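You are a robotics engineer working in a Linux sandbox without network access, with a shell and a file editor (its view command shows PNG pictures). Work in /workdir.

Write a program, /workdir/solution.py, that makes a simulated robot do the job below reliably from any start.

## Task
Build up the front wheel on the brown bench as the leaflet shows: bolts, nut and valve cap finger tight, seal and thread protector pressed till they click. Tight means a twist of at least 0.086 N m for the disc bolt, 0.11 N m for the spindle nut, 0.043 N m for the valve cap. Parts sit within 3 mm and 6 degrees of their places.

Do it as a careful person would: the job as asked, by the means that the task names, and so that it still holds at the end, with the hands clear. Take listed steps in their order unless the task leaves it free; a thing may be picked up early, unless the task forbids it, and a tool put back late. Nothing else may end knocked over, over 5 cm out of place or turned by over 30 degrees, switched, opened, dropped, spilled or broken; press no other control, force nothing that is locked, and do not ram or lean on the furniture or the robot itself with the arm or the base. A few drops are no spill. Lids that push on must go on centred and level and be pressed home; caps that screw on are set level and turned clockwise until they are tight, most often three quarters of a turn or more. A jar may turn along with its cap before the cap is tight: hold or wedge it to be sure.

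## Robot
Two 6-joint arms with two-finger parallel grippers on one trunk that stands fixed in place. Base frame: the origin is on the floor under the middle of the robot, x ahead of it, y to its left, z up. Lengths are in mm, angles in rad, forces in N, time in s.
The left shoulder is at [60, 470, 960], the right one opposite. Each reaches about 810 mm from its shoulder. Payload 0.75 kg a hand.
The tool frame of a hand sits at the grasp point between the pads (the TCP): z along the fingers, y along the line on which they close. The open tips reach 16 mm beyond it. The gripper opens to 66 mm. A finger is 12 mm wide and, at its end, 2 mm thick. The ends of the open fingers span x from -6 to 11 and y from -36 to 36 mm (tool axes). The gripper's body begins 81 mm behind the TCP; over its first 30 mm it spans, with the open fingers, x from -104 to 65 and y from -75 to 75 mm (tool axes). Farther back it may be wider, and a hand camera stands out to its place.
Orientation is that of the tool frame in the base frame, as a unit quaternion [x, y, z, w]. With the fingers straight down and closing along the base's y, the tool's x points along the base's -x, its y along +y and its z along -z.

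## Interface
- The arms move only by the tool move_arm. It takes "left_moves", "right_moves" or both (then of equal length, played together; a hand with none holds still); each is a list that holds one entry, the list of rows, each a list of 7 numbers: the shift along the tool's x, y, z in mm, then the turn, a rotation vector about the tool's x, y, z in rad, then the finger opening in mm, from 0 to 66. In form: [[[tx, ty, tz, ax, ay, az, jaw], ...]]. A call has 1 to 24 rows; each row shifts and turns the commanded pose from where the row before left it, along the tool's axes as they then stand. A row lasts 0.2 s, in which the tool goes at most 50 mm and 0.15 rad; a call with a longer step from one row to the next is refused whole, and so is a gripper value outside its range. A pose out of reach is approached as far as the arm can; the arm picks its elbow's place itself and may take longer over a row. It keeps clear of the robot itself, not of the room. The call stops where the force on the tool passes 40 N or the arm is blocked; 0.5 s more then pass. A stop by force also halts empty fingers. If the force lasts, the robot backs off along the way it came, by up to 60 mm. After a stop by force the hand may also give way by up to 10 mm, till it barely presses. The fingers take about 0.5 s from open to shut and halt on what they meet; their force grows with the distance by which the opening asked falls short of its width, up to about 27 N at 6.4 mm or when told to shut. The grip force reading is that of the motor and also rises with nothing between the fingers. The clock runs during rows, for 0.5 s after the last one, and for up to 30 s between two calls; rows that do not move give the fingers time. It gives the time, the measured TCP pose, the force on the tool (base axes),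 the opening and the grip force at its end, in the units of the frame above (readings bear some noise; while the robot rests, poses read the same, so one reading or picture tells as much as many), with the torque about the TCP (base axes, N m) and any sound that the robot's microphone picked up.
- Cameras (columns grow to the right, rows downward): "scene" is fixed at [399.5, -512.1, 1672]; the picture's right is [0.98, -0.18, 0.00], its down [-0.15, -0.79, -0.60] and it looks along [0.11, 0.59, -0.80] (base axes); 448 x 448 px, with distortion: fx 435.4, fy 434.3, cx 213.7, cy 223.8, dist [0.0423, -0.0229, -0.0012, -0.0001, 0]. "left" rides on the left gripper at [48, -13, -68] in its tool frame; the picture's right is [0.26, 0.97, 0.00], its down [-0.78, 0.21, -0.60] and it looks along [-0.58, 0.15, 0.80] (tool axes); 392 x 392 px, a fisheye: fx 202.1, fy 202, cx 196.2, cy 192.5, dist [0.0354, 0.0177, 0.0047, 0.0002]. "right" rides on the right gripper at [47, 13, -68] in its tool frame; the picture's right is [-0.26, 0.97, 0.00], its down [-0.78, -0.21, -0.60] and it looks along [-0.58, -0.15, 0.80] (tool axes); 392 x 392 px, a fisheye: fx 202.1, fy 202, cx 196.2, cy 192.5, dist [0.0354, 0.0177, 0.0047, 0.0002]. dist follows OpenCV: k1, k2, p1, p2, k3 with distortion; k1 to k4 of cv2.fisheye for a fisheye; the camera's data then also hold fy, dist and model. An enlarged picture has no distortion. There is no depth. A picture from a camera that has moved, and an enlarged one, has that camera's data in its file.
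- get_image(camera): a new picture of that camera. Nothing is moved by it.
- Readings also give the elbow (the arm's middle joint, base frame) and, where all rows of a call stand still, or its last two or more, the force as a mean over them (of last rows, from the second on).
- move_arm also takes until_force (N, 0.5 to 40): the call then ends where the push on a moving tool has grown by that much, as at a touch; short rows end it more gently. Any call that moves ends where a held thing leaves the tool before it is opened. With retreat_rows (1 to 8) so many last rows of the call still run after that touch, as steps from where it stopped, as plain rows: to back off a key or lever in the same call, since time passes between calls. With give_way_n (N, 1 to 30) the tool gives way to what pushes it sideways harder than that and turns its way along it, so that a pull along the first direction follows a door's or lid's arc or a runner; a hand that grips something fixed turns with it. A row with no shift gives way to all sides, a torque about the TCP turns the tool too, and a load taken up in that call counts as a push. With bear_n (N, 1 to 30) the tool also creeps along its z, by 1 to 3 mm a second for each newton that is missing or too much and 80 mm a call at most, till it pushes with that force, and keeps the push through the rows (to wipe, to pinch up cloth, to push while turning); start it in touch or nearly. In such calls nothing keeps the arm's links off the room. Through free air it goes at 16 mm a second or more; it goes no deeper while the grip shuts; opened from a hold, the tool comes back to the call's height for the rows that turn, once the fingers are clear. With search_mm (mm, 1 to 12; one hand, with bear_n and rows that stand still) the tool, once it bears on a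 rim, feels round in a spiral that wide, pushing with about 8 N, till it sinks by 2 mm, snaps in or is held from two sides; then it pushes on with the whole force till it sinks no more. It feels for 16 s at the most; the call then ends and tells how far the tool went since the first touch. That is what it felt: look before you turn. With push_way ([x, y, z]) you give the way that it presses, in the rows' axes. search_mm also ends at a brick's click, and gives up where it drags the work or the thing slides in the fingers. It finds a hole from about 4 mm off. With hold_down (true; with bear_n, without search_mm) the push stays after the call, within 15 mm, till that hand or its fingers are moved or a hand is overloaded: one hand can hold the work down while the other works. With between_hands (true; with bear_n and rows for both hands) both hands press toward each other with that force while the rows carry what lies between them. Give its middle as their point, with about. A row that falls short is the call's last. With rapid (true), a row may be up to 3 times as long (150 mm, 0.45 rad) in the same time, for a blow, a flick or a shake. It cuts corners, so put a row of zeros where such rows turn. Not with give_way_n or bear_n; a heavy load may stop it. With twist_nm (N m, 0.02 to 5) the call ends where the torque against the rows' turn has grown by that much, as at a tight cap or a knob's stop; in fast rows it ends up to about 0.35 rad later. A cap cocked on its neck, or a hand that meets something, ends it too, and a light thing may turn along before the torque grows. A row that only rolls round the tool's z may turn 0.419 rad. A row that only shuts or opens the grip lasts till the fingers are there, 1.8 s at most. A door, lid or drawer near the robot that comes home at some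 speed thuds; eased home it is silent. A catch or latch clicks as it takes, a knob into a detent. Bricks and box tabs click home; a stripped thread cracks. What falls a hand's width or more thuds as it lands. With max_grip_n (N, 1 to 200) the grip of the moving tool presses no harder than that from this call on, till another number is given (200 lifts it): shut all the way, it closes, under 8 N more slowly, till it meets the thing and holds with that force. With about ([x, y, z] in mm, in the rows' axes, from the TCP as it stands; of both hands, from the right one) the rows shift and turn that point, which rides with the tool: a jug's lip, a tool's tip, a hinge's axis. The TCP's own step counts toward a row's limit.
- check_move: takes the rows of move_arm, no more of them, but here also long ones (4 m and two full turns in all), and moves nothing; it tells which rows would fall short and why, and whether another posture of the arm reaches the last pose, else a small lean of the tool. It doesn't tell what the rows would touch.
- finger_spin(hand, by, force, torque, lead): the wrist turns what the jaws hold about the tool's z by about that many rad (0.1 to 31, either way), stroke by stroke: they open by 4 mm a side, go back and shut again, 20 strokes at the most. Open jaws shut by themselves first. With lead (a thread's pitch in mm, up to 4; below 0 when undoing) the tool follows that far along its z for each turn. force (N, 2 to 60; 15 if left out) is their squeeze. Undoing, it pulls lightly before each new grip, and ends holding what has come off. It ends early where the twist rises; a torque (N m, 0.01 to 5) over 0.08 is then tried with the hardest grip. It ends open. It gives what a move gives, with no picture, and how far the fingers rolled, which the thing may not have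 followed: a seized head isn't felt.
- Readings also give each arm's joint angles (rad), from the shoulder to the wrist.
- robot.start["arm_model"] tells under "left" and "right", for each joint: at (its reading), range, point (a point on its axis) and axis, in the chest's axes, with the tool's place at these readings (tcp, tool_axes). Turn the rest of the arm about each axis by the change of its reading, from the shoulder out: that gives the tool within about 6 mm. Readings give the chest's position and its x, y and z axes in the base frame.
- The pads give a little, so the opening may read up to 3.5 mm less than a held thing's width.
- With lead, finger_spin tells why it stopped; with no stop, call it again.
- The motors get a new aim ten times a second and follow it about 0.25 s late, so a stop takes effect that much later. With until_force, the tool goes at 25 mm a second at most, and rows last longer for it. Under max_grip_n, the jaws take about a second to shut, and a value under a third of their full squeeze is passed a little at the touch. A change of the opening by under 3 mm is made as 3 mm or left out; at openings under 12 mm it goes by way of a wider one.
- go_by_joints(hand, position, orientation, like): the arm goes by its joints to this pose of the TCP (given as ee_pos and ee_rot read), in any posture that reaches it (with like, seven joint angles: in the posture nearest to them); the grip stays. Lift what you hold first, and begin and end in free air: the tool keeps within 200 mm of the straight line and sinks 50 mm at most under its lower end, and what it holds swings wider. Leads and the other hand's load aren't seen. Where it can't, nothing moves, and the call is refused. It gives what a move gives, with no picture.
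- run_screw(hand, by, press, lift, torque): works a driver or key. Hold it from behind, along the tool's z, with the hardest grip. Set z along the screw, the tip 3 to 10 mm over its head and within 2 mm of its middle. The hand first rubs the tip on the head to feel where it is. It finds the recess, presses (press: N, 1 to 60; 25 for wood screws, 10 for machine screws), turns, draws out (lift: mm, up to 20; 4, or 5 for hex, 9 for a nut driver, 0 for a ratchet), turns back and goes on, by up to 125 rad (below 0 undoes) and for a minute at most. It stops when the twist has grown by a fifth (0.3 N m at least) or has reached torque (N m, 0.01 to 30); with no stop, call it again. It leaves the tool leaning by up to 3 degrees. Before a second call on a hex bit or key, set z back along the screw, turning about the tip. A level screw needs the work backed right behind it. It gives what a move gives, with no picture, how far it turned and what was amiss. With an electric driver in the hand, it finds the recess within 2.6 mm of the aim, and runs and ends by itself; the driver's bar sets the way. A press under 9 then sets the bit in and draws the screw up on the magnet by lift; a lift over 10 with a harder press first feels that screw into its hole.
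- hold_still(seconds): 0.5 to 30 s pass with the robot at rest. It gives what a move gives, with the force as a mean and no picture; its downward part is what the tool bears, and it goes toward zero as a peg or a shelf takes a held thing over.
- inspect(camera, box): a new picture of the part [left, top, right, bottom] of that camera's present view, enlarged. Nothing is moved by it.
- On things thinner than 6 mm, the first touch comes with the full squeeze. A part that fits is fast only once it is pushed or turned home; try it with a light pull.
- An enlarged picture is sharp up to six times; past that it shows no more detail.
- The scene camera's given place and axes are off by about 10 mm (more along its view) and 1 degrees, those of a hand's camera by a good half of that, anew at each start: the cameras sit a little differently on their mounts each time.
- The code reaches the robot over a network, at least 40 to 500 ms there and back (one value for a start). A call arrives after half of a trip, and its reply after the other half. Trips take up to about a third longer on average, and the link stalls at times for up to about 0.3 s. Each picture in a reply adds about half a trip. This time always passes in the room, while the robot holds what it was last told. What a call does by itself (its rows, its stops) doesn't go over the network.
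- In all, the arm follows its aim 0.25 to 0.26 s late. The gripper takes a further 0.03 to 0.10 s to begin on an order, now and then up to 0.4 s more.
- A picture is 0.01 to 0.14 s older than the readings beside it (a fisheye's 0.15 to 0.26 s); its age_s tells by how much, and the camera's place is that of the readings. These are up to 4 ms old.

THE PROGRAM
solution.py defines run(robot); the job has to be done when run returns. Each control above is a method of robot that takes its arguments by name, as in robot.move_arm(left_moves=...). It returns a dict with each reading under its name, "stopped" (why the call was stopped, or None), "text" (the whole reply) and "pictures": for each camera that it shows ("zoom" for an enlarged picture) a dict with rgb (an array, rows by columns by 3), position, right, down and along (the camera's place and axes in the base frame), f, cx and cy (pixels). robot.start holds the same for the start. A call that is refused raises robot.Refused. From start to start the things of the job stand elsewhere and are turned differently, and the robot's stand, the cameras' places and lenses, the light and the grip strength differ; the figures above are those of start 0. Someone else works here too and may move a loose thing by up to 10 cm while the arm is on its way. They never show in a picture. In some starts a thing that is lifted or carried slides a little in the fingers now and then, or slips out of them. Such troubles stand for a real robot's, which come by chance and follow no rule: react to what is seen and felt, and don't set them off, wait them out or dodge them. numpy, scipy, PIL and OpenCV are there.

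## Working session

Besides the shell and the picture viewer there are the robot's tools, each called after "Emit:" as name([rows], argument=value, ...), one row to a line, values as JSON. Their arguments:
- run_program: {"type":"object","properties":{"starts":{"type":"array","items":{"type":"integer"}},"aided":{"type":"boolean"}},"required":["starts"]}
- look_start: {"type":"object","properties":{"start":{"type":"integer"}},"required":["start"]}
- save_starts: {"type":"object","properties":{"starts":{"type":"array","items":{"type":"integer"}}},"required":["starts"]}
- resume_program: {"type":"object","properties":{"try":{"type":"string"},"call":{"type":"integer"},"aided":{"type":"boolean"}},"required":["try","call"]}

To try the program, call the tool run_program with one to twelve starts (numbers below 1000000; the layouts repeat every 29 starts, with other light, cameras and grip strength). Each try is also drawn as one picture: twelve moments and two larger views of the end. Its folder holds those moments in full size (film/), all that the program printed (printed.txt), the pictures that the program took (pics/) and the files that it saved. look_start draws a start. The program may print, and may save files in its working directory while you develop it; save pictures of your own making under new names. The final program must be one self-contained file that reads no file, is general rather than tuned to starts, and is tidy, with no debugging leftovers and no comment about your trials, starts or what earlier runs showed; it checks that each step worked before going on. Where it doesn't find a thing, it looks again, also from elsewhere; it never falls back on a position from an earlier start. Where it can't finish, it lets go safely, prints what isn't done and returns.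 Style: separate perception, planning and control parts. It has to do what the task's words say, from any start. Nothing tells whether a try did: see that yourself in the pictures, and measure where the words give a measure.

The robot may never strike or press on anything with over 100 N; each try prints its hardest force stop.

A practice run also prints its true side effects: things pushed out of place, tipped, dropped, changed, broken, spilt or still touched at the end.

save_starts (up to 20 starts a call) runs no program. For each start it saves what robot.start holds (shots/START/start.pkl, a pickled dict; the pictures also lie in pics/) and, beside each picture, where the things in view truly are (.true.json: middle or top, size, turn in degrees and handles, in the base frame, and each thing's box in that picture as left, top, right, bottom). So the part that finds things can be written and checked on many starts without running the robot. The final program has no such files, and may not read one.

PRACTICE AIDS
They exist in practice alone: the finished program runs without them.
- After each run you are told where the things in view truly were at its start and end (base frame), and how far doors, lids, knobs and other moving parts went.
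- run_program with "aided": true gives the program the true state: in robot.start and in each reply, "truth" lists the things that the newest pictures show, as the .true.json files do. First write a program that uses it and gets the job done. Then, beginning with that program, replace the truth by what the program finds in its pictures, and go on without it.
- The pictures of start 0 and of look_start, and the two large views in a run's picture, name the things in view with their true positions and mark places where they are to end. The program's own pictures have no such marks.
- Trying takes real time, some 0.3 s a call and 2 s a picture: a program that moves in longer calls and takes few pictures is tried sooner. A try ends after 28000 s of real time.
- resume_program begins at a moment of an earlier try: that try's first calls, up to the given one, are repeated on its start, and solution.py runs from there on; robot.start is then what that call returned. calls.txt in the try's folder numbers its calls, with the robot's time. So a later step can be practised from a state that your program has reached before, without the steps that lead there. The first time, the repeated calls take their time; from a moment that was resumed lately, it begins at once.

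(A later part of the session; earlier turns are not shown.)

```bash
cd /workdir; cat src/e_sight.py
```

```text
# =====================================================================================
# Perception: looking at things with a hand's camera
# =====================================================================================

FINGER_HULL = np.array([[9, -1, 17], [-3, -1, 17], [9, 3, 17], [30, 0, -40], [-35, 0, -70],
                        [30, 37, -40], [-35, 42, -75], [30, 0, -60], [-20, 0, -85]], float)
FINGER_FACES = np.array([[0, 0, 1, -16.3], [0, -1, -0.095, 1.85], [0, 1, 0.41, -8.4],
                         [-1, 0, 0.35, -7.6], [1, 0, 0.3, -12.8]])
STANDING = [6, 6, 2.5, 0.02, 0.02, 0.1]     # how far a standing part may be from where it's sought
BENCH_TINT = np.array([0.23, 0.2])          # logs of its red to green and green to blue
SEATED = [1, 1, 1, 0.01, 0.01, 0.1]
IN_HAND = np.array([1, 0.6, 1, 0.015, 0.04, 0.08])


def has_tint(picture, top, signs):
    """Whether the top of a part that would be at this place has the right colour."""
    own, bench = (picture.colour(top + radius * level(np.arange(24) * 15 * DEG))
                  for radius in (signs.patch, 27))
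    if own is None or bench is None:
        return False
    tint = BENCH_TINT - np.diff(np.log((own + 8) / (bench + 8)))
    if signs.hue is None:
        return length(tint) < 0.22
    return length(tint) > 0.35 and abs(wrap(heading(tint) - signs.hue)) < 22 * DEG


def likeliest_parts(found, discs):
    """Of all that might be parts, the best ones: no more than the kit has, and one to a place."""
    parts = []
    for _, part in sorted(found, key=lambda item: -item[0]):
        if (sum(other.kind is part.kind for other in parts) < KIT[part.kind].count
                and all(length((part.place - other.place)[:2]) > 26 for other in parts)
                and all(length(part.place[:2] - disc[:2, 3]) > 110 for disc in discs)):
            parts.append(part)
    return parts


def fit_held(picture, shape, tool, hold):
    """The fit of a part between the pads, where it may have slid or swivelled."""
    best = fit_shape(picture, shape, tool @ hold, IN_HAND / 4, (5, 3, 2, 2, 1.5, 1, 1))
    if best.support < 0.8:
        across = unit(np.cross(PAD - LENS, [0, 1, 0]))
        slid = [tool @ shifted(turned(hold, rot_y(a * DEG), PAD), s * across + d * unit(PAD - LENS))
                for a, s, d in product(range(-20, 21, 5), np.arange(-8, 8, 0.5), (-6, -3, 0, 3, 6))]
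        slid.sort(key=lambda guess: -edge_score(picture, shape, guess))
        other = max((fit_shape(picture, shape, guess, IN_HAND) for guess in [best.pose] + slid[:6]),
                    key=lambda fit: fit.support)
        if other.support > max(best.support + 0.12, 0.6):
            return other
    return best


class Eye:
    """The camera on one hand."""

    def __init__(self, robot, arm):
        self.robot, self.arm, self.side = robot, arm, arm.side
        self.calibration = arm.calibration
        self.lens = Picture(robot.get_image(camera=self.side)["pictures"][self.side])

    def aimed(self, picture):
        """The picture with its camera's pose by the latest calibration."""
        joints = self.calibration.joints_at(self.side, picture)
        picture.camera = (self.calibration.true_tool(self.side, joints)
                          @ self.calibration.mounts[self.side])
        return picture

    def look(self, point, radius, beyond_fingers=True):
        """An enlarged picture of what lies round this point."""
        self.arm.come_to_rest()
        mount, size = self.calibration.mounts[self.side], self.lens.size
        self.lens.camera = self.arm.tool @ mount
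        half = self.lens.data["f"] * np.arctan(radius / length(point - self.lens.camera[:3, 3]))
        half = np.clip(half, size / 12, size / 2 - 1)
        middle = np.clip(self.lens.pixels(point), half, size - half)
        box = [round(v) for v in (*(middle - half), *(middle + half))]
        reply = self.robot.inspect(camera=self.side, box=box)
        picture = self.aimed(Picture(reply["pictures"]["zoom"]))
        for side in (-1, 1) * beyond_fingers:
            hull = (FINGER_HULL + [0, self.arm.width / 2, 0]) * [1, side, 1]
            picture.hide(apply(picture.camera @ inverse(mount), hull))
        if beyond_fingers and len(self.arm.load) and not self.arm.weight:
            picture.hide(apply(picture.camera @ inverse(mount), self.arm.load), 6)
        self.picture = picture
        return picture

    def look_between_fingers(self, point, radius):
        picture = self.look(point, radius, beyond_fingers=False)
        for side in (-1, 1):
            finger = pose(np.diag([1, side, 1]), [0, -self.arm.width / 2, 0])
            picture.screens.append(FINGER_FACES @ finger @ self.calibration.mounts[self.side])
        return picture

    def look_at_fingers(self):
        """A picture that is cut out alike every time."""
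        self.arm.come_to_rest()
        return self.look(self.arm.tool[:3, 3], 80, beyond_fingers=False)

    def check_fingers(self, pictures, support):
        """Learns how the camera sits on its mount from the open fingers, dark in all pictures."""
        picture = Picture({**pictures[0].data, "rgb": np.max([p.rgb for p in pictures], 0)})
        picture.camera = self.calibration.mounts[self.side]
        guesses = [pose(at=depth * unit(TIP - picture.camera[:3, 3])) for depth in range(-34, 35, 2)]
        fit = search_shape(picture, fingers_shape(self.arm.OPEN), guesses, 18,
                           [8, 8, 8, 0.012, 0.012, 0.012], tries=8)
        if fit.good(support):
            self.calibration.mounts[self.side] = inverse(fit.from_camera)
        return fit.good(support)

    def find_hub(self, middle, reach):
        """The fit of the bare hub somewhere round this place, or None."""
        picture = self.look(middle, reach + 50)
        spots = [spot for scale in (0.94, 1, 1.06) for spot in
                 spot_rings(picture, middle, reach, scale * np.array([50, 28.5, 19]), 1.2, 2)]
        for place, _ in sorted(spots, key=lambda spot: -spot[1])[:4]:
            guesses = [pose(rot_z(turn * DEG), place + depth * unit(place - picture.camera[:3, 3]))
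                       for turn, depth in product(range(-42, 45, 6), (-24, -12, 0, 12, 24))]
            fit = self.check_hub(HUB_SHAPE, guesses, 5)
            if fit is not None:
                return fit
        return None

    def check_hub(self, shape, guesses, reach):
        """The fit of the hub within reach of the guesses, or None."""
        picture = self.look(guesses[0][:3, 3] + 10 * UP, 58 + reach)
        sight = unit(guesses[0][:3, 3] - picture.camera[:3, 3])
        guesses = [shifted(turned(guess, from_rotvec(roll * reach / 700 * sight), guess[:3, 3]),
                           depth * reach / 3 * sight)
                   for guess, depth, roll in product(guesses, (0, -1, 1), (0, -1, 1))]
        fit = search_shape(picture, shape, guesses, reach, [10, 10, 10, 0.05, 0.05, 0.05], tries=8)
        return fit if fit.good(0.7, 0.5) else None

    def find_parts(self, picture, cell, known=()):
        """What may be parts, other than the known posts, in a picture of a patch of the bench."""
        found = []
        for x, y, radius, top in known:
            if length(cell[:2] - [x, y]) < 150:
                picture.hide(post_points((x, y), radius, BENCH, top, 2))
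        for kind, signs in KIT.items():
            tops = cell + (signs.rest + kind.height) * UP
            for top, score in spot_rings(picture, tops, 72, signs.rings, 0.6, signs.count + 2):
                if score > 0.25 and has_tint(picture, top, signs):
                    part = Part(kind, pose(at=top - kind.height * UP))
                    fit = self.fit_standing(part, 4)
                    if fit.good(0.5, 0.7):
                        part.pose = pose(rot_z(heading(fit.pose[:3, 0])), part.place)
                        found.append((score + fit.support + kind.width / 100, part))
        return found

    def find_disc(self, picture, cell):
        """The pose of the disc if it lies on its rest in this patch of the bench, or None."""
        middle = np.array([cell[0], cell[1], DISC_REST])
        for place, score in spot_rings(picture, middle, 72, (28.65, 54.9), 1.2, 1):
            if score > 0.25:
                return self.check_disc([pose(rot_z(a * DEG), place) for a in range(-45, 45, 3)], 6)
        return None

    def fit_standing(self, part, reach):
        kind = part.kind
        picture = self.look(part.middle, 0.6 * max(kind.width, kind.height) + reach + 8)
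        turns = np.arange(-3, 3) * 10 * DEG if kind.flats else [0]
        return search_shape(picture, kind.shape, [part.pose @ pose(rot_z(a)) for a in turns], reach,
                            STANDING)

    def check_standing(self, part, reach):
        """Looks for a part near its last place; a sighting refines that and the calibration."""
        kind, fit, picture = part.kind, self.fit_standing(part, reach), self.picture
        top = picture.on_level(apply(fit.pose, kind.height * UP), part.top[2])
        if not fit.good(0.5) or reach > 10 and not has_tint(picture, top, KIT[kind]):
            return False
        if part.landmark is None or length(top - part.top) > 4:
            upright = pose(rot_z(heading(fit.pose[:3, 0])), top - kind.height * UP)
            part.landmark = self.calibration.new_landmark(upright, [9, 9, 0.4, 0.01, 0.01, 0.1])
        self.calibration.add(self.side, picture, part.landmark, fit, size_doubt=0.02)
        part.pose = self.calibration.landmarks[part.landmark]
        return True

    def check_held(self, kind, hold):
        """The pose in the tool's frame of a part that was last known to have this one, or None."""
        tool = self.arm.tool
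        picture = self.look_between_fingers(apply(tool @ hold, kind.height / 2 * UP),
                                            0.6 * max(kind.width, kind.height) + 12)
        shape = kind.shape + kind.underside
        if kind.squeeze:
            shape = shape.narrowed(min(1, (self.arm.width + 1.6) / kind.width))
        fit = fit_held(picture, shape, tool, hold)
        return inverse(tool) @ fit.pose if fit.good(0.5, 0.3) else None

    def check_height(self, part, low, high):
        """Finds how high on its axis a part sits that has been set on the wheel."""
        kind, heights, axis = part.kind, np.arange(low, high, 0.5), part.place * [1, 1, 0]
        picture = self.look_between_fingers(axis + (heights.mean() + kind.height / 2) * UP,
                                            0.6 * max(kind.width, kind.height + high - low) + 8)
        shape = (kind.shape + kind.underside).above(min(SPIGOT - low, kind.height - 1)
                                                    if kind is not BOLT else 15)
        if kind not in (BOLT, CAP, PROTECTOR):
            shape += solid(6, kind.height, SPINDLE_TOP - heights.mean())
        if high + kind.height < SPIGOT:
            picture.keep(apply(pose(at=axis), ring(18.5, SPIGOT).edges[:, :3]))
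        turns = np.arange(-6, 6) * 5 * DEG if kind.flats else [0]
        guesses = [pose(rot_z(a), axis + z * UP) for a, z in product(turns, heights)]
        fit = search_shape(picture, shape, guesses, 0.5, SEATED, tries=8)
        top, eye = apply(fit.pose, kind.height * UP), picture.camera[:3, 3]
        z = eye[2] - (eye - top)[2] * length((eye - axis)[:2]) / length((eye - top)[:2])
        say("height", kind.name, z - kind.height, fit.pose[:3, 3] - axis, heading(fit.pose[:3, 0]) / DEG, fit.support, fit.in_view)
        if fit.good(0.45, 0.2):
            part.pose = pose(at=axis + (z - kind.height) * UP)
        return fit.good(0.45, 0.2)

    def check_disc(self, guesses, reach):
        """The pose of the disc's upper face near one of the guesses, or None."""
        picture = self.look(guesses[0][:3, 3], 100)
        fit = search_shape(picture, DISC_SHAPE, guesses, reach, [5, 5, 5, 0.1, 0.1, 0.1], tries=12)
        fit = fit_shape(picture, DISC_SHAPE, fit.pose, [5, 5, 5, 0.1, 0.1, 0.1])
        return fit.pose if fit.good(0.6, 0.25) else None

    def find_disc_on_hub(self, wheel):
        """The pose of the disc round the spindle, level or tipped off the spigot, or None."""
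        seat = wheel @ pose(at=DISC_THICKNESS * UP)
        offsets = [r * level(a) for r, count in ((0, 1), (8, 6), (16, 12))
                   for a in np.arange(count) * 2 * np.pi / count]
        guesses = [seat @ pose(from_rotvec(tip * DEG * np.cross(UP, unit(offset))) @ rot_z(a * DEG),
                               offset + 3 * length(unit(offset)) * UP)
                   for offset, tip, a in product(offsets, (0, 3, 6), range(-16, 17, 4))
                   if offset.any() or not tip]
        disc = self.check_disc(guesses, 5)
        if disc is None or length(disc[:3, 3] - seat[:3, 3]) > 2.5:
            return disc
        spindle = fit_shape(self.picture, SPINDLE_SHAPE, wheel, [1, 1, 0.01, 1e-3, 1e-3, 1e-3])
        error = (spindle.pose - wheel)[:3, 3] * spindle.good()
        say("spindle", error, spindle.support, (disc - seat)[:3, 3])
        return pose(disc[:3, :3], self.picture.on_level(disc[:3, 3], seat[2, 3]) - error)
```

```bash
cd /workdir; cat src/h_handling.py src/i_shop.py
```

```text
# =====================================================================================
# Control: taking, carrying and setting down the small parts
# =====================================================================================

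class Hand:
    """An arm with its camera and what it holds."""

    def __init__(self, arm, eye):
        self.arm, self.eye, self.planner, self.room = arm, eye, arm.planner, arm.planner.room
        self.part, self.hold = None, None

    @property
    def foot(self):
        """The middle of the held part's underside, in the tool's frame."""
        return self.hold[:3, 3]

    @property
    def lean(self):
        """The lean at which the held part is upright."""
        return lean_of(inverse(self.hold))

    def park(self, lean=10 * DEG):
        """Stands out of the other arm's way."""
        tool = hand_pose(self.planner.linkage.shoulder + [260 + 200 * np.sin(lean), 0, 40], 0, lean)
        if not np.allclose(tool, self.arm.goal):
            self.arm.travel(tool)

    def find_fingers(self):
        pictures = []
        for lean in np.array([10, 30, 50, 20, 40, 0]) * DEG:
            self.park(lean)
            pictures.append(self.eye.look_at_fingers())
            if len(pictures) > 2 and self.eye.check_fingers(pictures, 1 - 0.06 * len(pictures)):
                return
        raise Trouble(f"the {self.arm.side} camera can't make out the fingers")

    def grasp_for(self, part, leans=None):
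        """The best plain grip with one of these leans; without them, the best of any sort."""
        kind, ignore = part.kind, (part, part.stand)
        grasp = self.planner.grasp(kind, part.place, LEANS if leans is None else leans,
                                   heading(part.pose[:3, 0]), ignore)
        if grasp.tool is None and leans is None:
            return self.planner.cramped_grasp(kind, part.place, ignore)
        return grasp

    def hover(self, part, leans):
        """Stands some way over the grip on a part; gives the poses that lead from there to here."""
        grasp = self.grasp_for(part, leans)
        if grasp.tool is None:
            raise Trouble(f"no free way to the {part.kind.name}")
        way = self.planner.way_out(grasp, 16, (part, part.stand))
        self.arm.jaw = grasp.opening
        self.arm.travel(way[-1])
        return way

    def see(self, part, reach):
        if not self.eye.check_standing(part, reach):
            raise Lost(part, "where it was")
        self.room.note(part)

    def glance(self, place):
        """Notes any parts that have come to stand round this place."""
        middle = np.array([place[0], place[1], BENCH])
        found = self.eye.find_parts(self.eye.look(middle + 10 * UP, 80), middle,
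                                    self.room.small_posts())
        for part in likeliest_parts([item for item in found if item[0] > 1.2], []):
            say("glance", part.kind.name, part.place)
            self.room.note(part)

    def glance_ahead(self, place):
        """Looks, past the held part, at the place where it is to stand."""
        yaw = self.planner.bearing_of(place)
        tools = [hand_pose(place + height * UP - back * level(yaw + turn), yaw + turn, self.lean)
                 for height, back, turn in product((130, 160), (60, 30, 0), (0, 0.5, -0.5))]
        self.arm.travel(max(tools, key=lambda tool: (
            self.planner.reaches(tool), min(self.planner.clearance(tool, 40, load=self.arm.load), 25))))
        self.glance(place)

    def take(self, part, leans=None):
        arm, kind = self.arm, part.kind
        clear, part.landmark = int((kind.height - kind.toe + 9) / 5), None
        self.hover(part, leans)
        self.see(part, 22)
        self.glance(part.place)
        way, planned = self.hover(part, leans), part.place
        arm.follow(way[clear::2][::-1])
        self.see(part, 5)
        way = [shifted(tool, part.place - planned) for tool in way]
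        arm.settle(way[clear], PAD, side=1.5, height=2)
        arm.follow(way[clear - 1::-1])
        arm.settle(way[0], PAD, side=0.9, height=0.9)
        self.part, self.hold = part, hold_of(arm.tool, part)
        arm.grip(kind.squeeze)
        arm.load = apply(self.hold, post_points((0, 0), kind.width / 2, 0, kind.height, 2))
        del self.room.posts[part]
        arm.follow(way[1:6] + way[6::2])
        self.check_grip()

    def holds(self):
        """A hard part shows in the opening; a soft one may have to be seen."""
        kind = self.part.kind
        if kind.squeeze:
            return (self.arm.width > kind.squeeze + 0.8
                    or self.eye.check_held(kind, self.hold) is not None)
        return kind.width - 5 < self.arm.width < kind.width + 3

    def check_grip(self):
        if not self.holds():
            raise Lost(self.part, "in the fingers")

    def see_hold(self):
        self.check_grip()
        seen = self.eye.check_held(self.part.kind, self.hold)
        say("hold", self.part.kind.name, self.arm.width, None if seen is None else twist_between(self.hold, seen) / [1, 1, 1, DEG, DEG, DEG])
        if seen is not None:
            self.hold = seen

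    def tool_for(self, place, yaw):
        """The tool's pose in which the held part stands upright at this place."""
        return pose(rot_z(yaw), place) @ inverse(self.hold)

    def put(self, place, turn, stand=None):
        """Sets the held part down on the bench or in a stand."""
        arm, part = self.arm, self.part
        tool = self.planner.grasp(part.kind, place, [self.lean], turn, [stand]).tool
        if tool is None:
            raise Trouble(f"no way to set the {part.kind.name} down")
        yaw, depth = yaw_of(tool), stand.top[2] - place[2] if stand else 0
        arm.travel(shifted(tool, (depth + 20) * UP))
        self.see_hold()
        tool = self.tool_for(place, yaw)
        arm.settle(shifted(tool, (depth + 5) * UP), self.foot, side=1.0)
        arm.move(shifted(tool, -UP), step=3)
        if arm.at(self.foot)[2] > place[2] + 1.2:
            arm.shift(-4 * UP, step=2)
        say("put", part.kind.name, arm.at(self.foot) - place)
        if arm.at(self.foot)[2] > place[2] + 3:
            raise Trouble(f"something is in the way of the {part.kind.name}")
        part.pose, part.landmark, part.stand = pose(rot_z(yaw), place), None, stand
        self.room.note(part)
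        self.let_go(part.top[2])

    def let_go(self, top):
        """Opens the fingers and lifts them over this height."""
        self.arm.grip(self.part.kind.width + 9)
        self.part, self.arm.load = None, ()
        self.arm.rise(top + 10)

    def withdraw(self):
        """Lifts the hand away from whatever it was at."""
        arm = self.arm
        arm.weight = 0.0
        arm.relax()
        if self.part is None:
            arm.load = ()
            arm.grip(arm.width + 9)
        arm.rise(SPINDLE_TOP + 20 + (self.part.kind.toe if self.part else 0))
        if self.part is None:
            arm.grip(arm.OPEN)


# =====================================================================================
# Control: getting to know the workplace, and fetching parts in it
# =====================================================================================

STANDS = {BOLT: (COLLAR, 7.5), WASHER: (NUT, 10)}     # what can bear a part, and how high


class Workshop:
    """The two hands, the wheel and the parts."""

    def __init__(self, robot):
        self.room = Room()
        linkages = {side: Linkage(shoulder) for side, shoulder in SHOULDERS.items()}
        self.calibration = Calibration(linkages)
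        arms = [Arm(robot, side, self.calibration, Planner(linkage, self.room))
                for side, linkage in linkages.items()]
        self.left, self.right = self.hands = [Hand(arm, Eye(robot, arm)) for arm in arms]
        self.parts, self.mounted, self.disc = [], [], None
        self.landmark, self.hub_shape = None, HUB_SHAPE

    def get_bearings(self):
        for hand in (self.right, self.left):
            hand.find_fingers()
        self.find_wheel()
        for hand, count in ((self.left, 11), (self.right, 7)):
            self.calibrate(hand, count)
            hand.park()

    def find_wheel(self):
        hand = self.left
        for x, y, distance in ((620, 230, 330), (600, 230, 260), (560, 60, 300), (620, 400, 300)):
            middle = np.array([x, y, FLANGE])
            hand.arm.travel(hand.planner.views(middle, distance)[0][1])
            fit = hand.eye.find_hub(middle, 150)
            if fit is not None:
                self.mark_wheel(fit.pose)
                return
        raise Trouble("the wheel's hub isn't to be seen")

    def note_wheel(self):
        wheel = self.calibration.landmarks[self.landmark]
        for part in self.mounted:
            part.pose = pose(at=apply(wheel @ inverse(self.room.wheel), part.place))
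        self.room.note_wheel(wheel)

    def mark_wheel(self, seen):
        """Makes the hub, seen in a new place, a new landmark."""
        guess = pose(rot_z(heading(seen[:3, 0])), [*seen[:2, 3], FLANGE])
        self.landmark = self.calibration.new_landmark(guess, [30, 30, 0.3, 1e-3, 1e-3, 0.1])
        self.note_wheel()

    def watch_wheel(self):
        """Looks whether the wheel has shifted on the bench, and if so measures it anew."""
        hand, hub = self.use(self.left), self.room.hub
        hand.arm.jaw = hand.arm.OPEN
        for reach, (_, tool) in zip((8, 25, 60, 110), hand.planner.views(hub, 190)):
            hand.arm.travel(tool)
            fit, picture = hand.eye.check_hub(self.hub_shape, [self.room.wheel], reach), hand.eye.picture
            if fit is not None:
                shift = picture.on_level(fit.pose[:3, 3], hub[2]) - hub
                turn = twist_between(self.room.wheel, fit.pose)[5]
                say("wheel", shift, turn / DEG, fit.support)
                if length(shift) + 50 * abs(turn) > 1.3:
                    self.mark_wheel(fit.pose)
                    self.calibrate(hand, 4)
                return
        raise Trouble("the wheel's hub isn't to be seen")

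    def calibrate(self, hand, count):
        """Looks at the hub from many postures, which brings out the errors of the readings."""
        seen, side = 0, hand.arm.side
        for tool in hand.planner.varied_views(self.room.hub, 2 * count):
            hand.arm.travel(tool)
            fit = hand.eye.check_hub(self.hub_shape, [self.room.wheel], 40 if seen < 4 else 14)
            if fit is not None:
                self.calibration.add(side, hand.eye.picture, self.landmark, fit, 0.004)
                self.note_wheel()
                seen += 1
            if seen == count:
                break
        if seen < 4:
            raise Trouble(f"the {side} camera can't make out the hub")

    def scan(self, cells, choice):
        """Gives a picture of each patch of the bench, by the hand that has the better view."""
        plan = [(cell, *max(((hand, hand.planner.views(cell)) for hand in self.hands),
                            key=lambda option: [merit for merit, _ in option[1]])) for cell in cells]
        for cell, hand, views in sorted(plan, key=lambda item: item[1].arm.side):
            if views:
                self.use(hand).arm.travel(views[choice % len(views)][1])
                yield hand.eye, hand.eye.look(cell + 10 * UP, 90), cell

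    def use(self, hand):
        """Gives the hand, with the other one out of its way."""
        (self.right if hand is self.left else self.left).park()
        return hand

    def survey(self):
        """Finds all the parts, looking from other sides as long as one is missing."""
        found = []
        for choice in (0, 2, 5):
            for eye, picture, cell in self.scan(bench_cells(self.room.hub), choice):
                found += eye.find_parts(picture, cell)
                if self.disc is None:
                    self.disc = eye.find_disc(picture, cell)
            self.parts = likeliest_parts(found, [] if self.disc is None else [self.disc])
            if self.disc is not None and len(self.parts) == sum(s.count for s in KIT.values()):
                break
        self.note_parts()

    def note_parts(self):
        if self.disc is not None:
            self.room.posts["disc"] = [(*self.disc[:2, 3], 110, DISC_REST)]
        for part in self.parts:
            self.room.note(part)
            if KIT[part.kind].rest:
                part.stand = part.kind
                self.room.posts.setdefault(part.kind, []).append((*part.place[:2], 22, BENCH + 20))

    def seek(self, part):
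        """Looks for a part again, near its last place first and then all over the bench."""
        others = [post for other in self.parts if other is not part
                  for post in self.room.posts.get(other, ())]
        cells = sorted(bench_cells(self.room.hub), key=lambda cell: length(cell - part.place))
        self.room.posts.pop(part, None)
        for some, choice in ((cells[:9], 0), (cells[9:], 0), (cells, 2), (cells, 5)):
            found = [item for eye, picture, cell in self.scan(some, choice)
                     for item in eye.find_parts(picture, cell, others)]
            for seen in likeliest_parts(found, []):
                if seen.kind is part.kind:
                    part.pose, part.landmark = seen.pose, None
                    self.room.forget(part.place)
                    self.room.note(part)
                    say("found again", part.kind.name, part.place)
                    return
        raise Trouble(f"the {part.kind.name} isn't to be seen")

    def seek_disc(self):
        for choice in (0, 2):
            for eye, picture, cell in self.scan(bench_cells(self.room.hub), choice):
                disc = eye.find_disc(picture, cell)
                if disc is not None:
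                    return disc
        raise Trouble("the brake disc isn't to be seen")

    def clear_hands(self):
        """Lifts the hands and sets down what they hold; gives the parts that they have lost."""
        lost = set()
        for hand in self.hands:
            if hand.part is not None and not (hand.part in self.parts and hand.holds()):
                lost.add(hand.part)
                hand.part = None
            hand.withdraw()
        for hand in self.hands:
            if hand.part is not None:
                self.set_down(self.use(hand), (self.left.planner, LEANS))
        return lost

    def recover(self, trouble):
        """Clears the hands after a step went wrong, and finds what has gone astray."""
        lost = self.clear_hands() | {getattr(trouble, "part", None)}
        if self.mounted:
            self.watch_wheel()
        for part in lost.intersection(self.parts):
            self.seek(part)

    def part(self, kind):
        for part in self.parts:
            if part.kind is kind:
                return part
        raise Trouble(f"the {kind.name} isn't to be seen")

    def fetch(self, kind, leans):
        """Brings a part into the left hand, which is to hold it with one of these leans."""
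        part = self.part(kind)
        for _ in range(3):
            if self.left.grasp_for(part, leans).tool is None:
                (self.ferry_to_stand if kind in STANDS else self.ferry)(part, leans)
        self.use(self.left).take(part, leans)

    def ferry(self, part, leans, later=()):
        """Sets a part down where the left hand can take it with one of these leans."""
        grasp, hand = max(((hand.grasp_for(part), hand) for hand in self.hands), key=lambda o: o[0])
        if grasp.merit < -2:
            raise Trouble(f"no free way to the {part.kind.name}")
        taker = self.left.planner, leans
        spot = handover_spot(self.room, [Handover(part.kind, [taker, (hand.planner, LEANS)]), *later])
        fitting = [lean for lean in LEANS if spot is not None and Handover(
            part.kind, [taker, (hand.planner, [lean])]).rate(spot)[0] > 36]
        self.use(hand).take(part, fitting if hand.grasp_for(part, fitting).merit > 0 else None)
        self.set_down(hand, taker, later)

    def set_down(self, hand, taker, later=()):
        """Stands the held part on a free place, if it can be on one that suits the taker."""
        giver = hand.planner, [hand.lean]
        for taker, later in [(taker, later)] * 3 + [((hand.planner, LEANS[2:]), ())] * 2:
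            handover = Handover(hand.part.kind, [giver, taker])
            spot = handover_spot(self.room, [handover, *later])
            if spot is not None:
                hand.glance_ahead(spot)
                if self.room.is_free(spot):
                    return hand.put(spot, handover.rate(spot)[1])
        raise Trouble("there is no free place on the bench")

    def ferry_to_stand(self, part, leans):
        """Hands over a part that can't be taken off the bare bench, with another as its stand."""
        kind, height = STANDS[part.kind]
        stand, hand = self.part(kind), max(self.hands, key=lambda hand: hand.grasp_for(part, LEANS))

        def handover(choice):
            return Handover(part.kind, [(hand.planner, choice), (self.left.planner, leans)], height)

        def fitting(merit):
            return [lean for lean in choice if handover([lean]).rate(stand.place, [stand])[0] > merit]

        choice = [lean for lean in LEANS if hand.grasp_for(part, [lean]).merit > 0]
        if not fitting(38):
            self.ferry(stand, LEANS, [handover(choice)])
        self.use(hand).hover(stand, LEANS)
        hand.see(stand, 15)
        hand.take(part, fitting(38) or fitting(0))
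        _, turn = handover([hand.lean]).rate(stand.place, [stand])
        hand.put(stand.place + height * UP, turn, stand)
```

```bash
cd /workdir; cat src/j_steps.py src/k_main.py
```

```text
# =====================================================================================
# Control: the steps of the leaflet
# =====================================================================================

class Fitter:
    """Sets parts on the wheel with the left hand and presses them home."""

    def __init__(self, shop):
        self.shop, self.room, self.hand = shop, shop.room, shop.left
        self.arm, self.eye, self.planner = shop.left.arm, shop.left.eye, shop.left.planner
        self.started = {}       # the parts that are on the wheel, with the stroke that suits each
        self.errors = {}        # by how much each threaded part is seen too high

    def on_spindle(self, z):
        return self.room.hub + (z - FLANGE) * UP

    def bring(self, kind, angle=0.0):
        """Fetches a part for the spindle; gives the turn that the hand can make there."""
        self.shop.watch_wheel()
        return self.fetch(kind, self.planner.strokes(
            self.room.hub, (FLANGE, SPINDLE_TOP + kind.toe + 15), kind.width + 9, angle))

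    def fetch(self, kind, strokes):
        if not strokes:
            raise Trouble(f"the place of the {kind.name} is out of reach")
        self.shop.fetch(kind, [stroke.lean for stroke in strokes[:4]
                               if stroke.merit > strokes[0].merit - 0.1])
        say("fetched", kind.name, self.hand.lean / DEG)
        return min(strokes, key=lambda stroke: abs(stroke.lean - self.hand.lean))

    def enter(self, mouth, yaw, depth=8.0):
        """Starts the held part on the pin, or in the hole, that has its mouth there."""
        arm, hand = self.arm, self.hand
        hover = max(14, SPINDLE_TOP - 6 - mouth[2] - hand.part.kind.toe) * UP
        arm.travel(hand.tool_for(mouth + hover, yaw))
        for radius in (0.7, 1.1, 1.6, 0.7, 2.0):
            hand.see_hold()
            tool = hand.tool_for(mouth, yaw)
            arm.settle(shifted(tool, 4 * UP), hand.foot, side=0.7, height=1.2)
            for offset in (0 * UP, *(-radius * level(yaw + np.array([0, 1, -1, 2]) * np.pi / 2))):
                arm.approach(shifted(tool, offset - 3 * UP))
                say("try", offset, arm.at(hand.foot) - mouth)
                if arm.at(hand.foot)[2] < mouth[2] - 1.5:
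                    break
            arm.shift((3 - depth) * UP, step=2)
            hand.see_hold()
            say("in", arm.at(hand.foot) - mouth)
            if arm.at(hand.foot)[2] < mouth[2] - 0.4 * depth:
                return
            arm.move(shifted(tool, hover), step=5)
        raise Trouble(f"the {hand.part.kind.name} doesn't go in its place")

    def start(self, name, stroke, mouth, depth=8.0):
        """Sets the held part on the wheel, after which it's no longer one of the loose ones."""
        self.enter(mouth, stroke.entry, depth)
        part = self.hand.part
        part.pose = pose(at=mouth - depth * UP)
        self.shop.parts.remove(part)
        self.shop.mounted.append(part)
        self.started[name] = part, stroke

    def lower(self, z):
        """Slides the held part down till its underside is at this height."""
        part = self.hand.part
        part.pose[2, 3] = z
        self.arm.move(self.hand.tool_for(part.place, yaw_of(self.arm.goal)), step=4)

    def twist(self, point, yaw, lean, force, offset=0.0):
        """Turns the hand to this heading while its point, kept on the spindle's axis, bears down."""
        arm, start = self.arm, yaw_of(self.arm.goal)
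        place = self.on_spindle(arm.at(point)[2]) + offset
        tool = hand_pose(place, start, lean, point)
        return arm.follow([tool] * 3 + poses_round(tool, place, wrap(yaw - start)),
                          push=-force * UP, point=point)

    def tamp(self, stroke, opening, top, done):
        """Bears down with a fingertip on each side of the spindle, harder and harder."""
        arm, force, offset = self.arm, 12, np.zeros(3)
        arm.grip(opening)
        for _ in range(12):
            arm.settle(hand_pose(self.on_spindle(top + 6), stroke.middle, stroke.lean), side=1,
                       height=2)
            arm.shift(-7 * UP, step=3)
            for yaw in (stroke.first, stroke.last, stroke.middle):
                stopped = self.twist(TOE, yaw, stroke.lean, force, offset)
                miss = arm.at(TOE) - self.on_spindle(top)
                offset[:2] = np.clip(offset[:2] - 0.5 * miss[:2], -4, 4)
                say("tamp", force, miss, top + miss[2], arm.force)
                if stopped or done(top + miss[2]) or length(miss[:2]) > 3.5:
                    break
            arm.relax()
            force, top = min(force + 3 * (miss[2] > -1.5), 28), top + miss[2]
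            if done(top) and (self.clicked() or miss[2] > -0.7):
                break
        arm.rise(max(top, SPINDLE_TOP) + 10)

    def see_height(self, part, above):
        """Looks, from other sides if need be, for a part that is at most so far over its seat."""
        seat = SEATS[part.kind]
        self.arm.jaw = self.arm.OPEN
        for _, tool in self.planner.views(part.place * [1, 1, 0] + 885 * UP, 160)[:12:3]:
            self.arm.travel(tool)
            if self.eye.check_height(part, seat - 2, seat + above):
                return part.place[2] - seat
        raise Trouble(f"the {part.kind.name} isn't to be seen in its place")

    def check_seat(self, part):
        if self.see_height(part, 6) > 2.5:
            raise Trouble(f"the {part.kind.name} stands proud of its seat")

    def slip_on(self, kind):
        """Carries a loose part down the spindle, as far as the fingers can follow it."""
        if kind not in self.started:
            self.start(kind, self.bring(kind), self.on_spindle(SPINDLE_TOP))
            self.lower(max(SEATS[kind] + 1, SPIGOT + 4 - kind.toe))
            self.hand.let_go(SPINDLE_TOP)
        self.check_seat(self.started[kind][0])

    def start_bearing(self):
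        """Works the tight bearing down the spindle by twisting it to and fro."""
        arm, hand, stroke, force = self.arm, self.hand, self.bring(BEARING, 50 * DEG), 8
        self.start(BEARING, stroke, self.on_spindle(SPINDLE_TOP))
        self.lower(884)
        for count in range(24):
            before = arm.at(TOE)[2]
            self.twist(hand.foot, (stroke.first, stroke.last)[count % 2], stroke.lean, force)
            say("twist", force, arm.at(hand.foot) - self.on_spindle(0), arm.force, arm.width)
            force += 1.5 * (before - arm.at(TOE)[2] < 1.5)
            if arm.at(TOE)[2] < SPIGOT + 1 or force > 19 or not hand.holds():
                break
        arm.relax()
        hand.let_go(SPINDLE_TOP)

    def fit_bearing(self):
        if BEARING not in self.started:
            self.start_bearing()
        part, stroke = self.started[BEARING]
        self.see_height(part, 40)
        self.tamp(stroke, 16, part.top[2], lambda top: top < BEARING_TOP + 1.2)
        self.check_seat(part)

    def fit_seal(self):
        arm, hand = self.arm, self.hand
        if SEAL not in self.started:
            stroke = self.bring(SEAL, 20 * DEG)
            arm.sounds.clear()
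            self.start(SEAL, stroke, self.on_spindle(SPINDLE_TOP))
            arm.settle(hand.tool_for(self.on_spindle(SPIGOT + 5), stroke.entry), hand.foot)
            self.lower(SPIGOT - 1)
            hand.let_go(SPINDLE_TOP)
        self.click_home(*self.started[SEAL], opening=26)

    def fit_protector(self):
        arm, hand = self.arm, self.hand
        if PROTECTOR not in self.started:
            stroke = self.bring(PROTECTOR, 20 * DEG)
            arm.sounds.clear()
            self.start(PROTECTOR, stroke, self.on_spindle(SPINDLE_TOP), 5)
            for force in takewhile(lambda _: not self.clicked() and hand.holds(), (6, 10, 14, 18)):
                self.twist(hand.foot, stroke.entry, stroke.lean, force)
                say("push", force, arm.at(hand.foot) - self.on_spindle(0), arm.force, arm.width)
            arm.relax()
            hand.let_go(SPINDLE_TOP + 12)
        self.click_home(*self.started[PROTECTOR], opening=3)

    def clicked(self):
        return any(word in sound for sound in self.arm.sounds for word in ("snap", "click"))

    def click_home(self, part, stroke, opening):
        if not self.clicked():
            self.see_height(part, 14)
            self.tamp(stroke, opening, part.top[2], lambda _: self.clicked())
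        if not self.clicked():
            raise Trouble(f"the {part.kind.name} doesn't click home")
        self.check_seat(part)

    def turn(self, part, stroke):
        """Makes one clockwise stroke and swings back; tells whether the fingers had the part."""
        arm, kind, thread = self.arm, part.kind, THREADS[part.kind]
        swing, spread = stroke.tools(part.place, part.place[2] + thread.toe), stroke.spread(stroke.first)
        if not arm.is_at(swing[0], PAD, 1.6, 1.2):
            arm.settle(swing[0], PAD, side=1.6, height=1.2)
        opening = arm.jaw
        if not -4.5 < arm.grip(thread.pinch + spread) - kind.width - spread < 5.5:
            say("missed", arm.width, arm.at(PAD) - apply(swing[0], PAD))
            arm.grip(opening)
            return False
        say("grip", arm.width, arm.at(PAD) - apply(swing[0], PAD))
        arm.jaw = thread.pinch
        stopped = arm.follow(swing[1:], **({} if stroke.brace is None else {"twist_nm": 2}))
        say("  end", arm.width, arm.at(PAD) - apply(swing[-1], PAD), yaw_of(arm.tool) / DEG, arm.force, arm.torque[2])
        back = [tool for tool in swing[::-1] if wrap(yaw_of(tool) - yaw_of(arm.goal)) > 0.02]
        arm.follow(back or swing[:1], opening=opening)
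        return not stopped

    def gauge(self, part, stroke):
        """The height of a threaded part, seen the same way every time, or None."""
        seen, z, thread = Part(part.kind, part.pose), part.place[2], THREADS[part.kind]
        toe = thread.catch + thread.toe + 2 + 60 * max(0, stroke.lean - 20 * DEG)
        self.arm.move(stroke.tools(part.place, toe)[0])
        return seen.place[2] if self.eye.check_height(seen, z - 4, z + 5) else None

    def screw(self, part, stroke):
        """Turns a part down to its seat, and on till the fingers have long been slipping on it."""
        arm, kind, seat, thread = self.arm, part.kind, SEATS[part.kind], THREADS[part.kind]
        feed, heights, misses = thread.pitch * (stroke.first - stroke.last) / (2 * np.pi), [], 0
        say("stroke", stroke.lean / DEG, stroke.first / DEG, stroke.last / DEG, stroke.brace)
        arm.jaw = 1.15 * kind.width + 8 + stroke.spread(stroke.first)
        arm.travel(stroke.tools(part.place, SPINDLE_TOP + 5)[0])
        while len(heights) < 16 and misses < 4:
            height = self.gauge(part, stroke)
            if height is None:
                misses += 2
            else:
                heights.append(height)
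                error = self.errors.setdefault(part, np.clip(height - thread.catch, -2, 2))
                part.pose[2, 3] = np.clip(height - error / 2, seat, thread.catch)
                if is_tight(heights, thread.pitch) and height - error < seat + 1.6:
                    return arm.rise(SPINDLE_TOP + 10)
            strokes = np.ceil(thread.pitch / feed - 0.1)
            while strokes and misses < 4:
                if self.turn(part, stroke):
                    strokes, misses = strokes - 1, max(0, misses - 0.2)
                    part.pose[2, 3] = max(seat, part.place[2] - feed)
                else:
                    misses += 1
        raise Trouble(f"the {kind.name} doesn't come tight")

    def start_thread(self, name, stroke, mouth, depth):
        self.start(name, stroke, mouth, depth)
        self.lower(THREADS[self.hand.part.kind].catch - 1)
        self.hand.let_go(SPINDLE_TOP - 5)

    def fit_bolt(self, number):
        if number not in self.started:
            self.shop.watch_wheel()
            mouth = apply(self.room.wheel, BOLT_HOLES[number] + DISC_THICKNESS * UP)
            self.start_thread(number, self.fetch(BOLT, self.planner.bolt_strokes(mouth)), mouth, 8)
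        self.screw(*self.started[number])

    def fit_nut(self):
        if NUT not in self.started:
            self.start_thread(NUT, self.bring(NUT, 120 * DEG), self.on_spindle(SPINDLE_TOP), 6)
        self.screw(*self.started[NUT])

    def find_valve(self):
        self.shop.watch_wheel()
        stem = Part(STEM, pose(at=apply(self.room.wheel, VALVE) - STEM.height * UP))
        for _, tool in self.planner.views(stem.top, 150)[:12:3]:
            self.arm.travel(tool)
            if self.eye.check_standing(stem, 6):
                say("valve", stem.top - apply(self.room.wheel, VALVE))
                return stem.top
        raise Trouble("the valve isn't to be seen")

    def fit_cap(self):
        if CAP not in self.started:
            mouth = self.find_valve()
            stroke = self.fetch(CAP, self.planner.strokes(mouth, (870, 900), 22, 150 * DEG))
            self.start_thread(CAP, stroke, mouth, 5)
        self.screw(*self.started[CAP])


def is_tight(heights, pitch):
    """Whether a part, measured after each turn's worth of strokes, has stopped sinking."""
    near_end = np.flatnonzero(np.array(heights) < np.mean(heights[-2:]) + 0.5 * pitch)[0]
    rate = (heights[0] - heights[near_end]) / near_end if near_end else pitch / 2
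    return (len(heights) - 1 - near_end) * rate > 1.3 * pitch


class DiscStep:
    """Carries the brake disc to the hub and works it into its seat."""
    WEIGHT = 6.0

    def __init__(self, shop):
        self.shop, self.room = shop, shop.room
        self.arm, self.eye, self.planner = shop.left.arm, shop.left.eye, shop.left.planner

    def fit(self):
        disc, self.shop.disc = self.shop.disc, None
        if disc is not None or self.see_on_hub() is None:
            disc = self.shop.seek_disc() if disc is None else disc
            self.shop.watch_wheel()
            self.bring(disc)
        seat = inverse(self.room.wheel) @ self.seat()
        self.shop.hub_shape = disc_shape().moved(seat) + solid(13, 0, 50)

    def see_on_hub(self):
        self.arm.jaw = self.arm.OPEN
        for _, tool in self.planner.views(self.room.hub, 190)[:9:3]:
            self.arm.travel(tool)
            disc = self.eye.find_disc_on_hub(self.room.wheel)
            if disc is not None:
                return disc
        return None

    def check_grip(self):
        if self.arm.width < 18:
            raise Trouble("the brake disc isn't in the fingers")

    def bring(self, disc):
        arm, plan = self.arm, plan_disc(self.planner, disc)
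        if plan is None:
            raise Trouble("no way to carry the brake disc")
        grip, release = plan
        say("plan", plan_disc.note)
        arm.jaw = 33
        arm.travel(nudged(disc @ grip, [0, 0, -45, 0, 0, 0]))
        disc = self.eye.check_disc([disc @ pose(rot_z(a * DEG)) for a in (0, -3, 3, -6, 6)], 15)
        if disc is None:
            raise Trouble("the brake disc isn't where it was")
        arm.settle(nudged(disc @ grip, [0, 0, -24, 0, 0, 0]), DISC_PAD, side=1.5, height=2)
        arm.settle(disc @ grip, DISC_PAD, side=1, height=1)
        arm.grip(0)
        self.check_grip()
        arm.load = apply(inverse(arm.tool) @ disc, post_points((0, 0), 110, -15, 0, 2))
        arm.weight = self.WEIGHT
        self.room.posts.pop("disc", None)
        try:
            arm.shift(40 * UP, step=5)
            self.set_down(release)
        except Trouble:
            self.check_grip()
            arm.rise(SPINDLE_TOP + 20)
            self.set_down(disc @ grip)
            raise

    def set_down(self, tool):
        arm = self.arm
        self.check_grip()
        arm.travel(shifted(tool, 55 * UP), step=20)
        self.check_grip()
        say("over", arm.width, arm.at(DISC_PAD) - apply(arm.goal, DISC_PAD), self.eye.look(arm.at(), 100) and "")
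        arm.settle(shifted(tool, 48 * UP), DISC_PAD, side=2.2, height=3)
        arm.settle(shifted(tool, 6 * UP), DISC_PAD, side=2, height=2)
        arm.move(tool, step=2)
        arm.weight /= 2
        arm.move(tool)
        say("down", arm.width, arm.at(DISC_PAD) - apply(tool, DISC_PAD))
        arm.load, arm.weight = (), 0.0
        arm.grip(31)
        arm.move(nudged(tool, [0, 0, -25, 0, 0, 0]), step=5)
        arm.rise(SPINDLE_TOP + 10)

    def seat(self):
        """Pulls the disc by a spoke onto the spigot and its holes over the hub's; gives its pose."""
        arm, grip = self.arm, spoke_grip(self.planner)
        for attempt in range(10):
            seat, disc = self.room.wheel @ pose(at=DISC_THICKNESS * UP), self.see_on_hub()
            if disc is None:
                raise Trouble("the brake disc isn't on the hub")
            miss = twist_between(seat, disc)
            say("disc", miss / [1, 1, 1, DEG, DEG, DEG])
            centred = length(miss[:3]) < 2.2 and tilt_of(disc) < 0.8 * DEG
            if centred and length(miss[:2]) + 40 * abs(miss[5]) < 0.8 + 0.1 * attempt:
                return disc
            arm.jaw = 24
            arm.travel(shifted(disc @ grip, 40 * UP))
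            arm.settle(shifted(disc @ grip, 17 * UP), side=1.2, height=2)
            arm.settle(disc @ grip, side=1, height=2)
            if arm.grip(0) > 8:
                goal = seat @ inverse(disc) @ arm.tool
                goal = shifted(goal, (arm.tool - goal)[2, 3] * UP)
                arm.load, arm.weight = [inverse(grip)[:3, 3]], self.WEIGHT / 2
                if centred:
                    arm.drag(goal, TOE, 4, near=0.3)
                else:
                    arm.drag(goal, arm.load[0], 14, near=0.3)
                arm.load, arm.weight = (), 0.0
                arm.relax()
            arm.grip(24)
            arm.rise(DISC_TOP + 12)
        raise Trouble("the brake disc doesn't sit in its seat")


# =====================================================================================
# The job
# =====================================================================================

def leaflet(shop):
    """The steps in their order, each with what it achieves."""
    fitter = Fitter(shop)
    return [("finding the wheel", shop.get_bearings),
            ("finding the parts", shop.survey),
            (TUBE.name, partial(fitter.slip_on, TUBE)),
            (BEARING.name, fitter.fit_bearing),
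            (SEAL.name, fitter.fit_seal),
            ("brake disc", DiscStep(shop).fit),
            *((f"{BOLT.name} {n + 1}", partial(fitter.fit_bolt, n)) for n in range(4)),
            (COLLAR.name, partial(fitter.slip_on, COLLAR)),
            (WASHER.name, partial(fitter.slip_on, WASHER)),
            (NUT.name, fitter.fit_nut),
            (CAP.name, fitter.fit_cap),
            (PROTECTOR.name, fitter.fit_protector)]


def carry_out(shop, step):
    """Tries a step a few times; gives the trouble that remains, or None."""
    trouble = None
    for _ in range(5):
        try:
            if trouble is not None:
                shop.recover(trouble)
            return step()
        except Trouble as error:
            say("TROUBLE", error, loud=True)
            trouble = error
    return trouble


def run(robot):
    shop = Workshop(robot)
    steps = leaflet(shop)
    for index, (_, step) in enumerate(steps):
        trouble = carry_out(shop, step)
        if trouble is not None:
            print(f"Not done, as {trouble}: {', '.join(name for name, _ in steps[index:])}")
            break
    try:
        shop.clear_hands()
        for hand in shop.hands:
            hand.park()
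    except Trouble as trouble:
        print(f"The hands aren't clear, as {trouble}")
```

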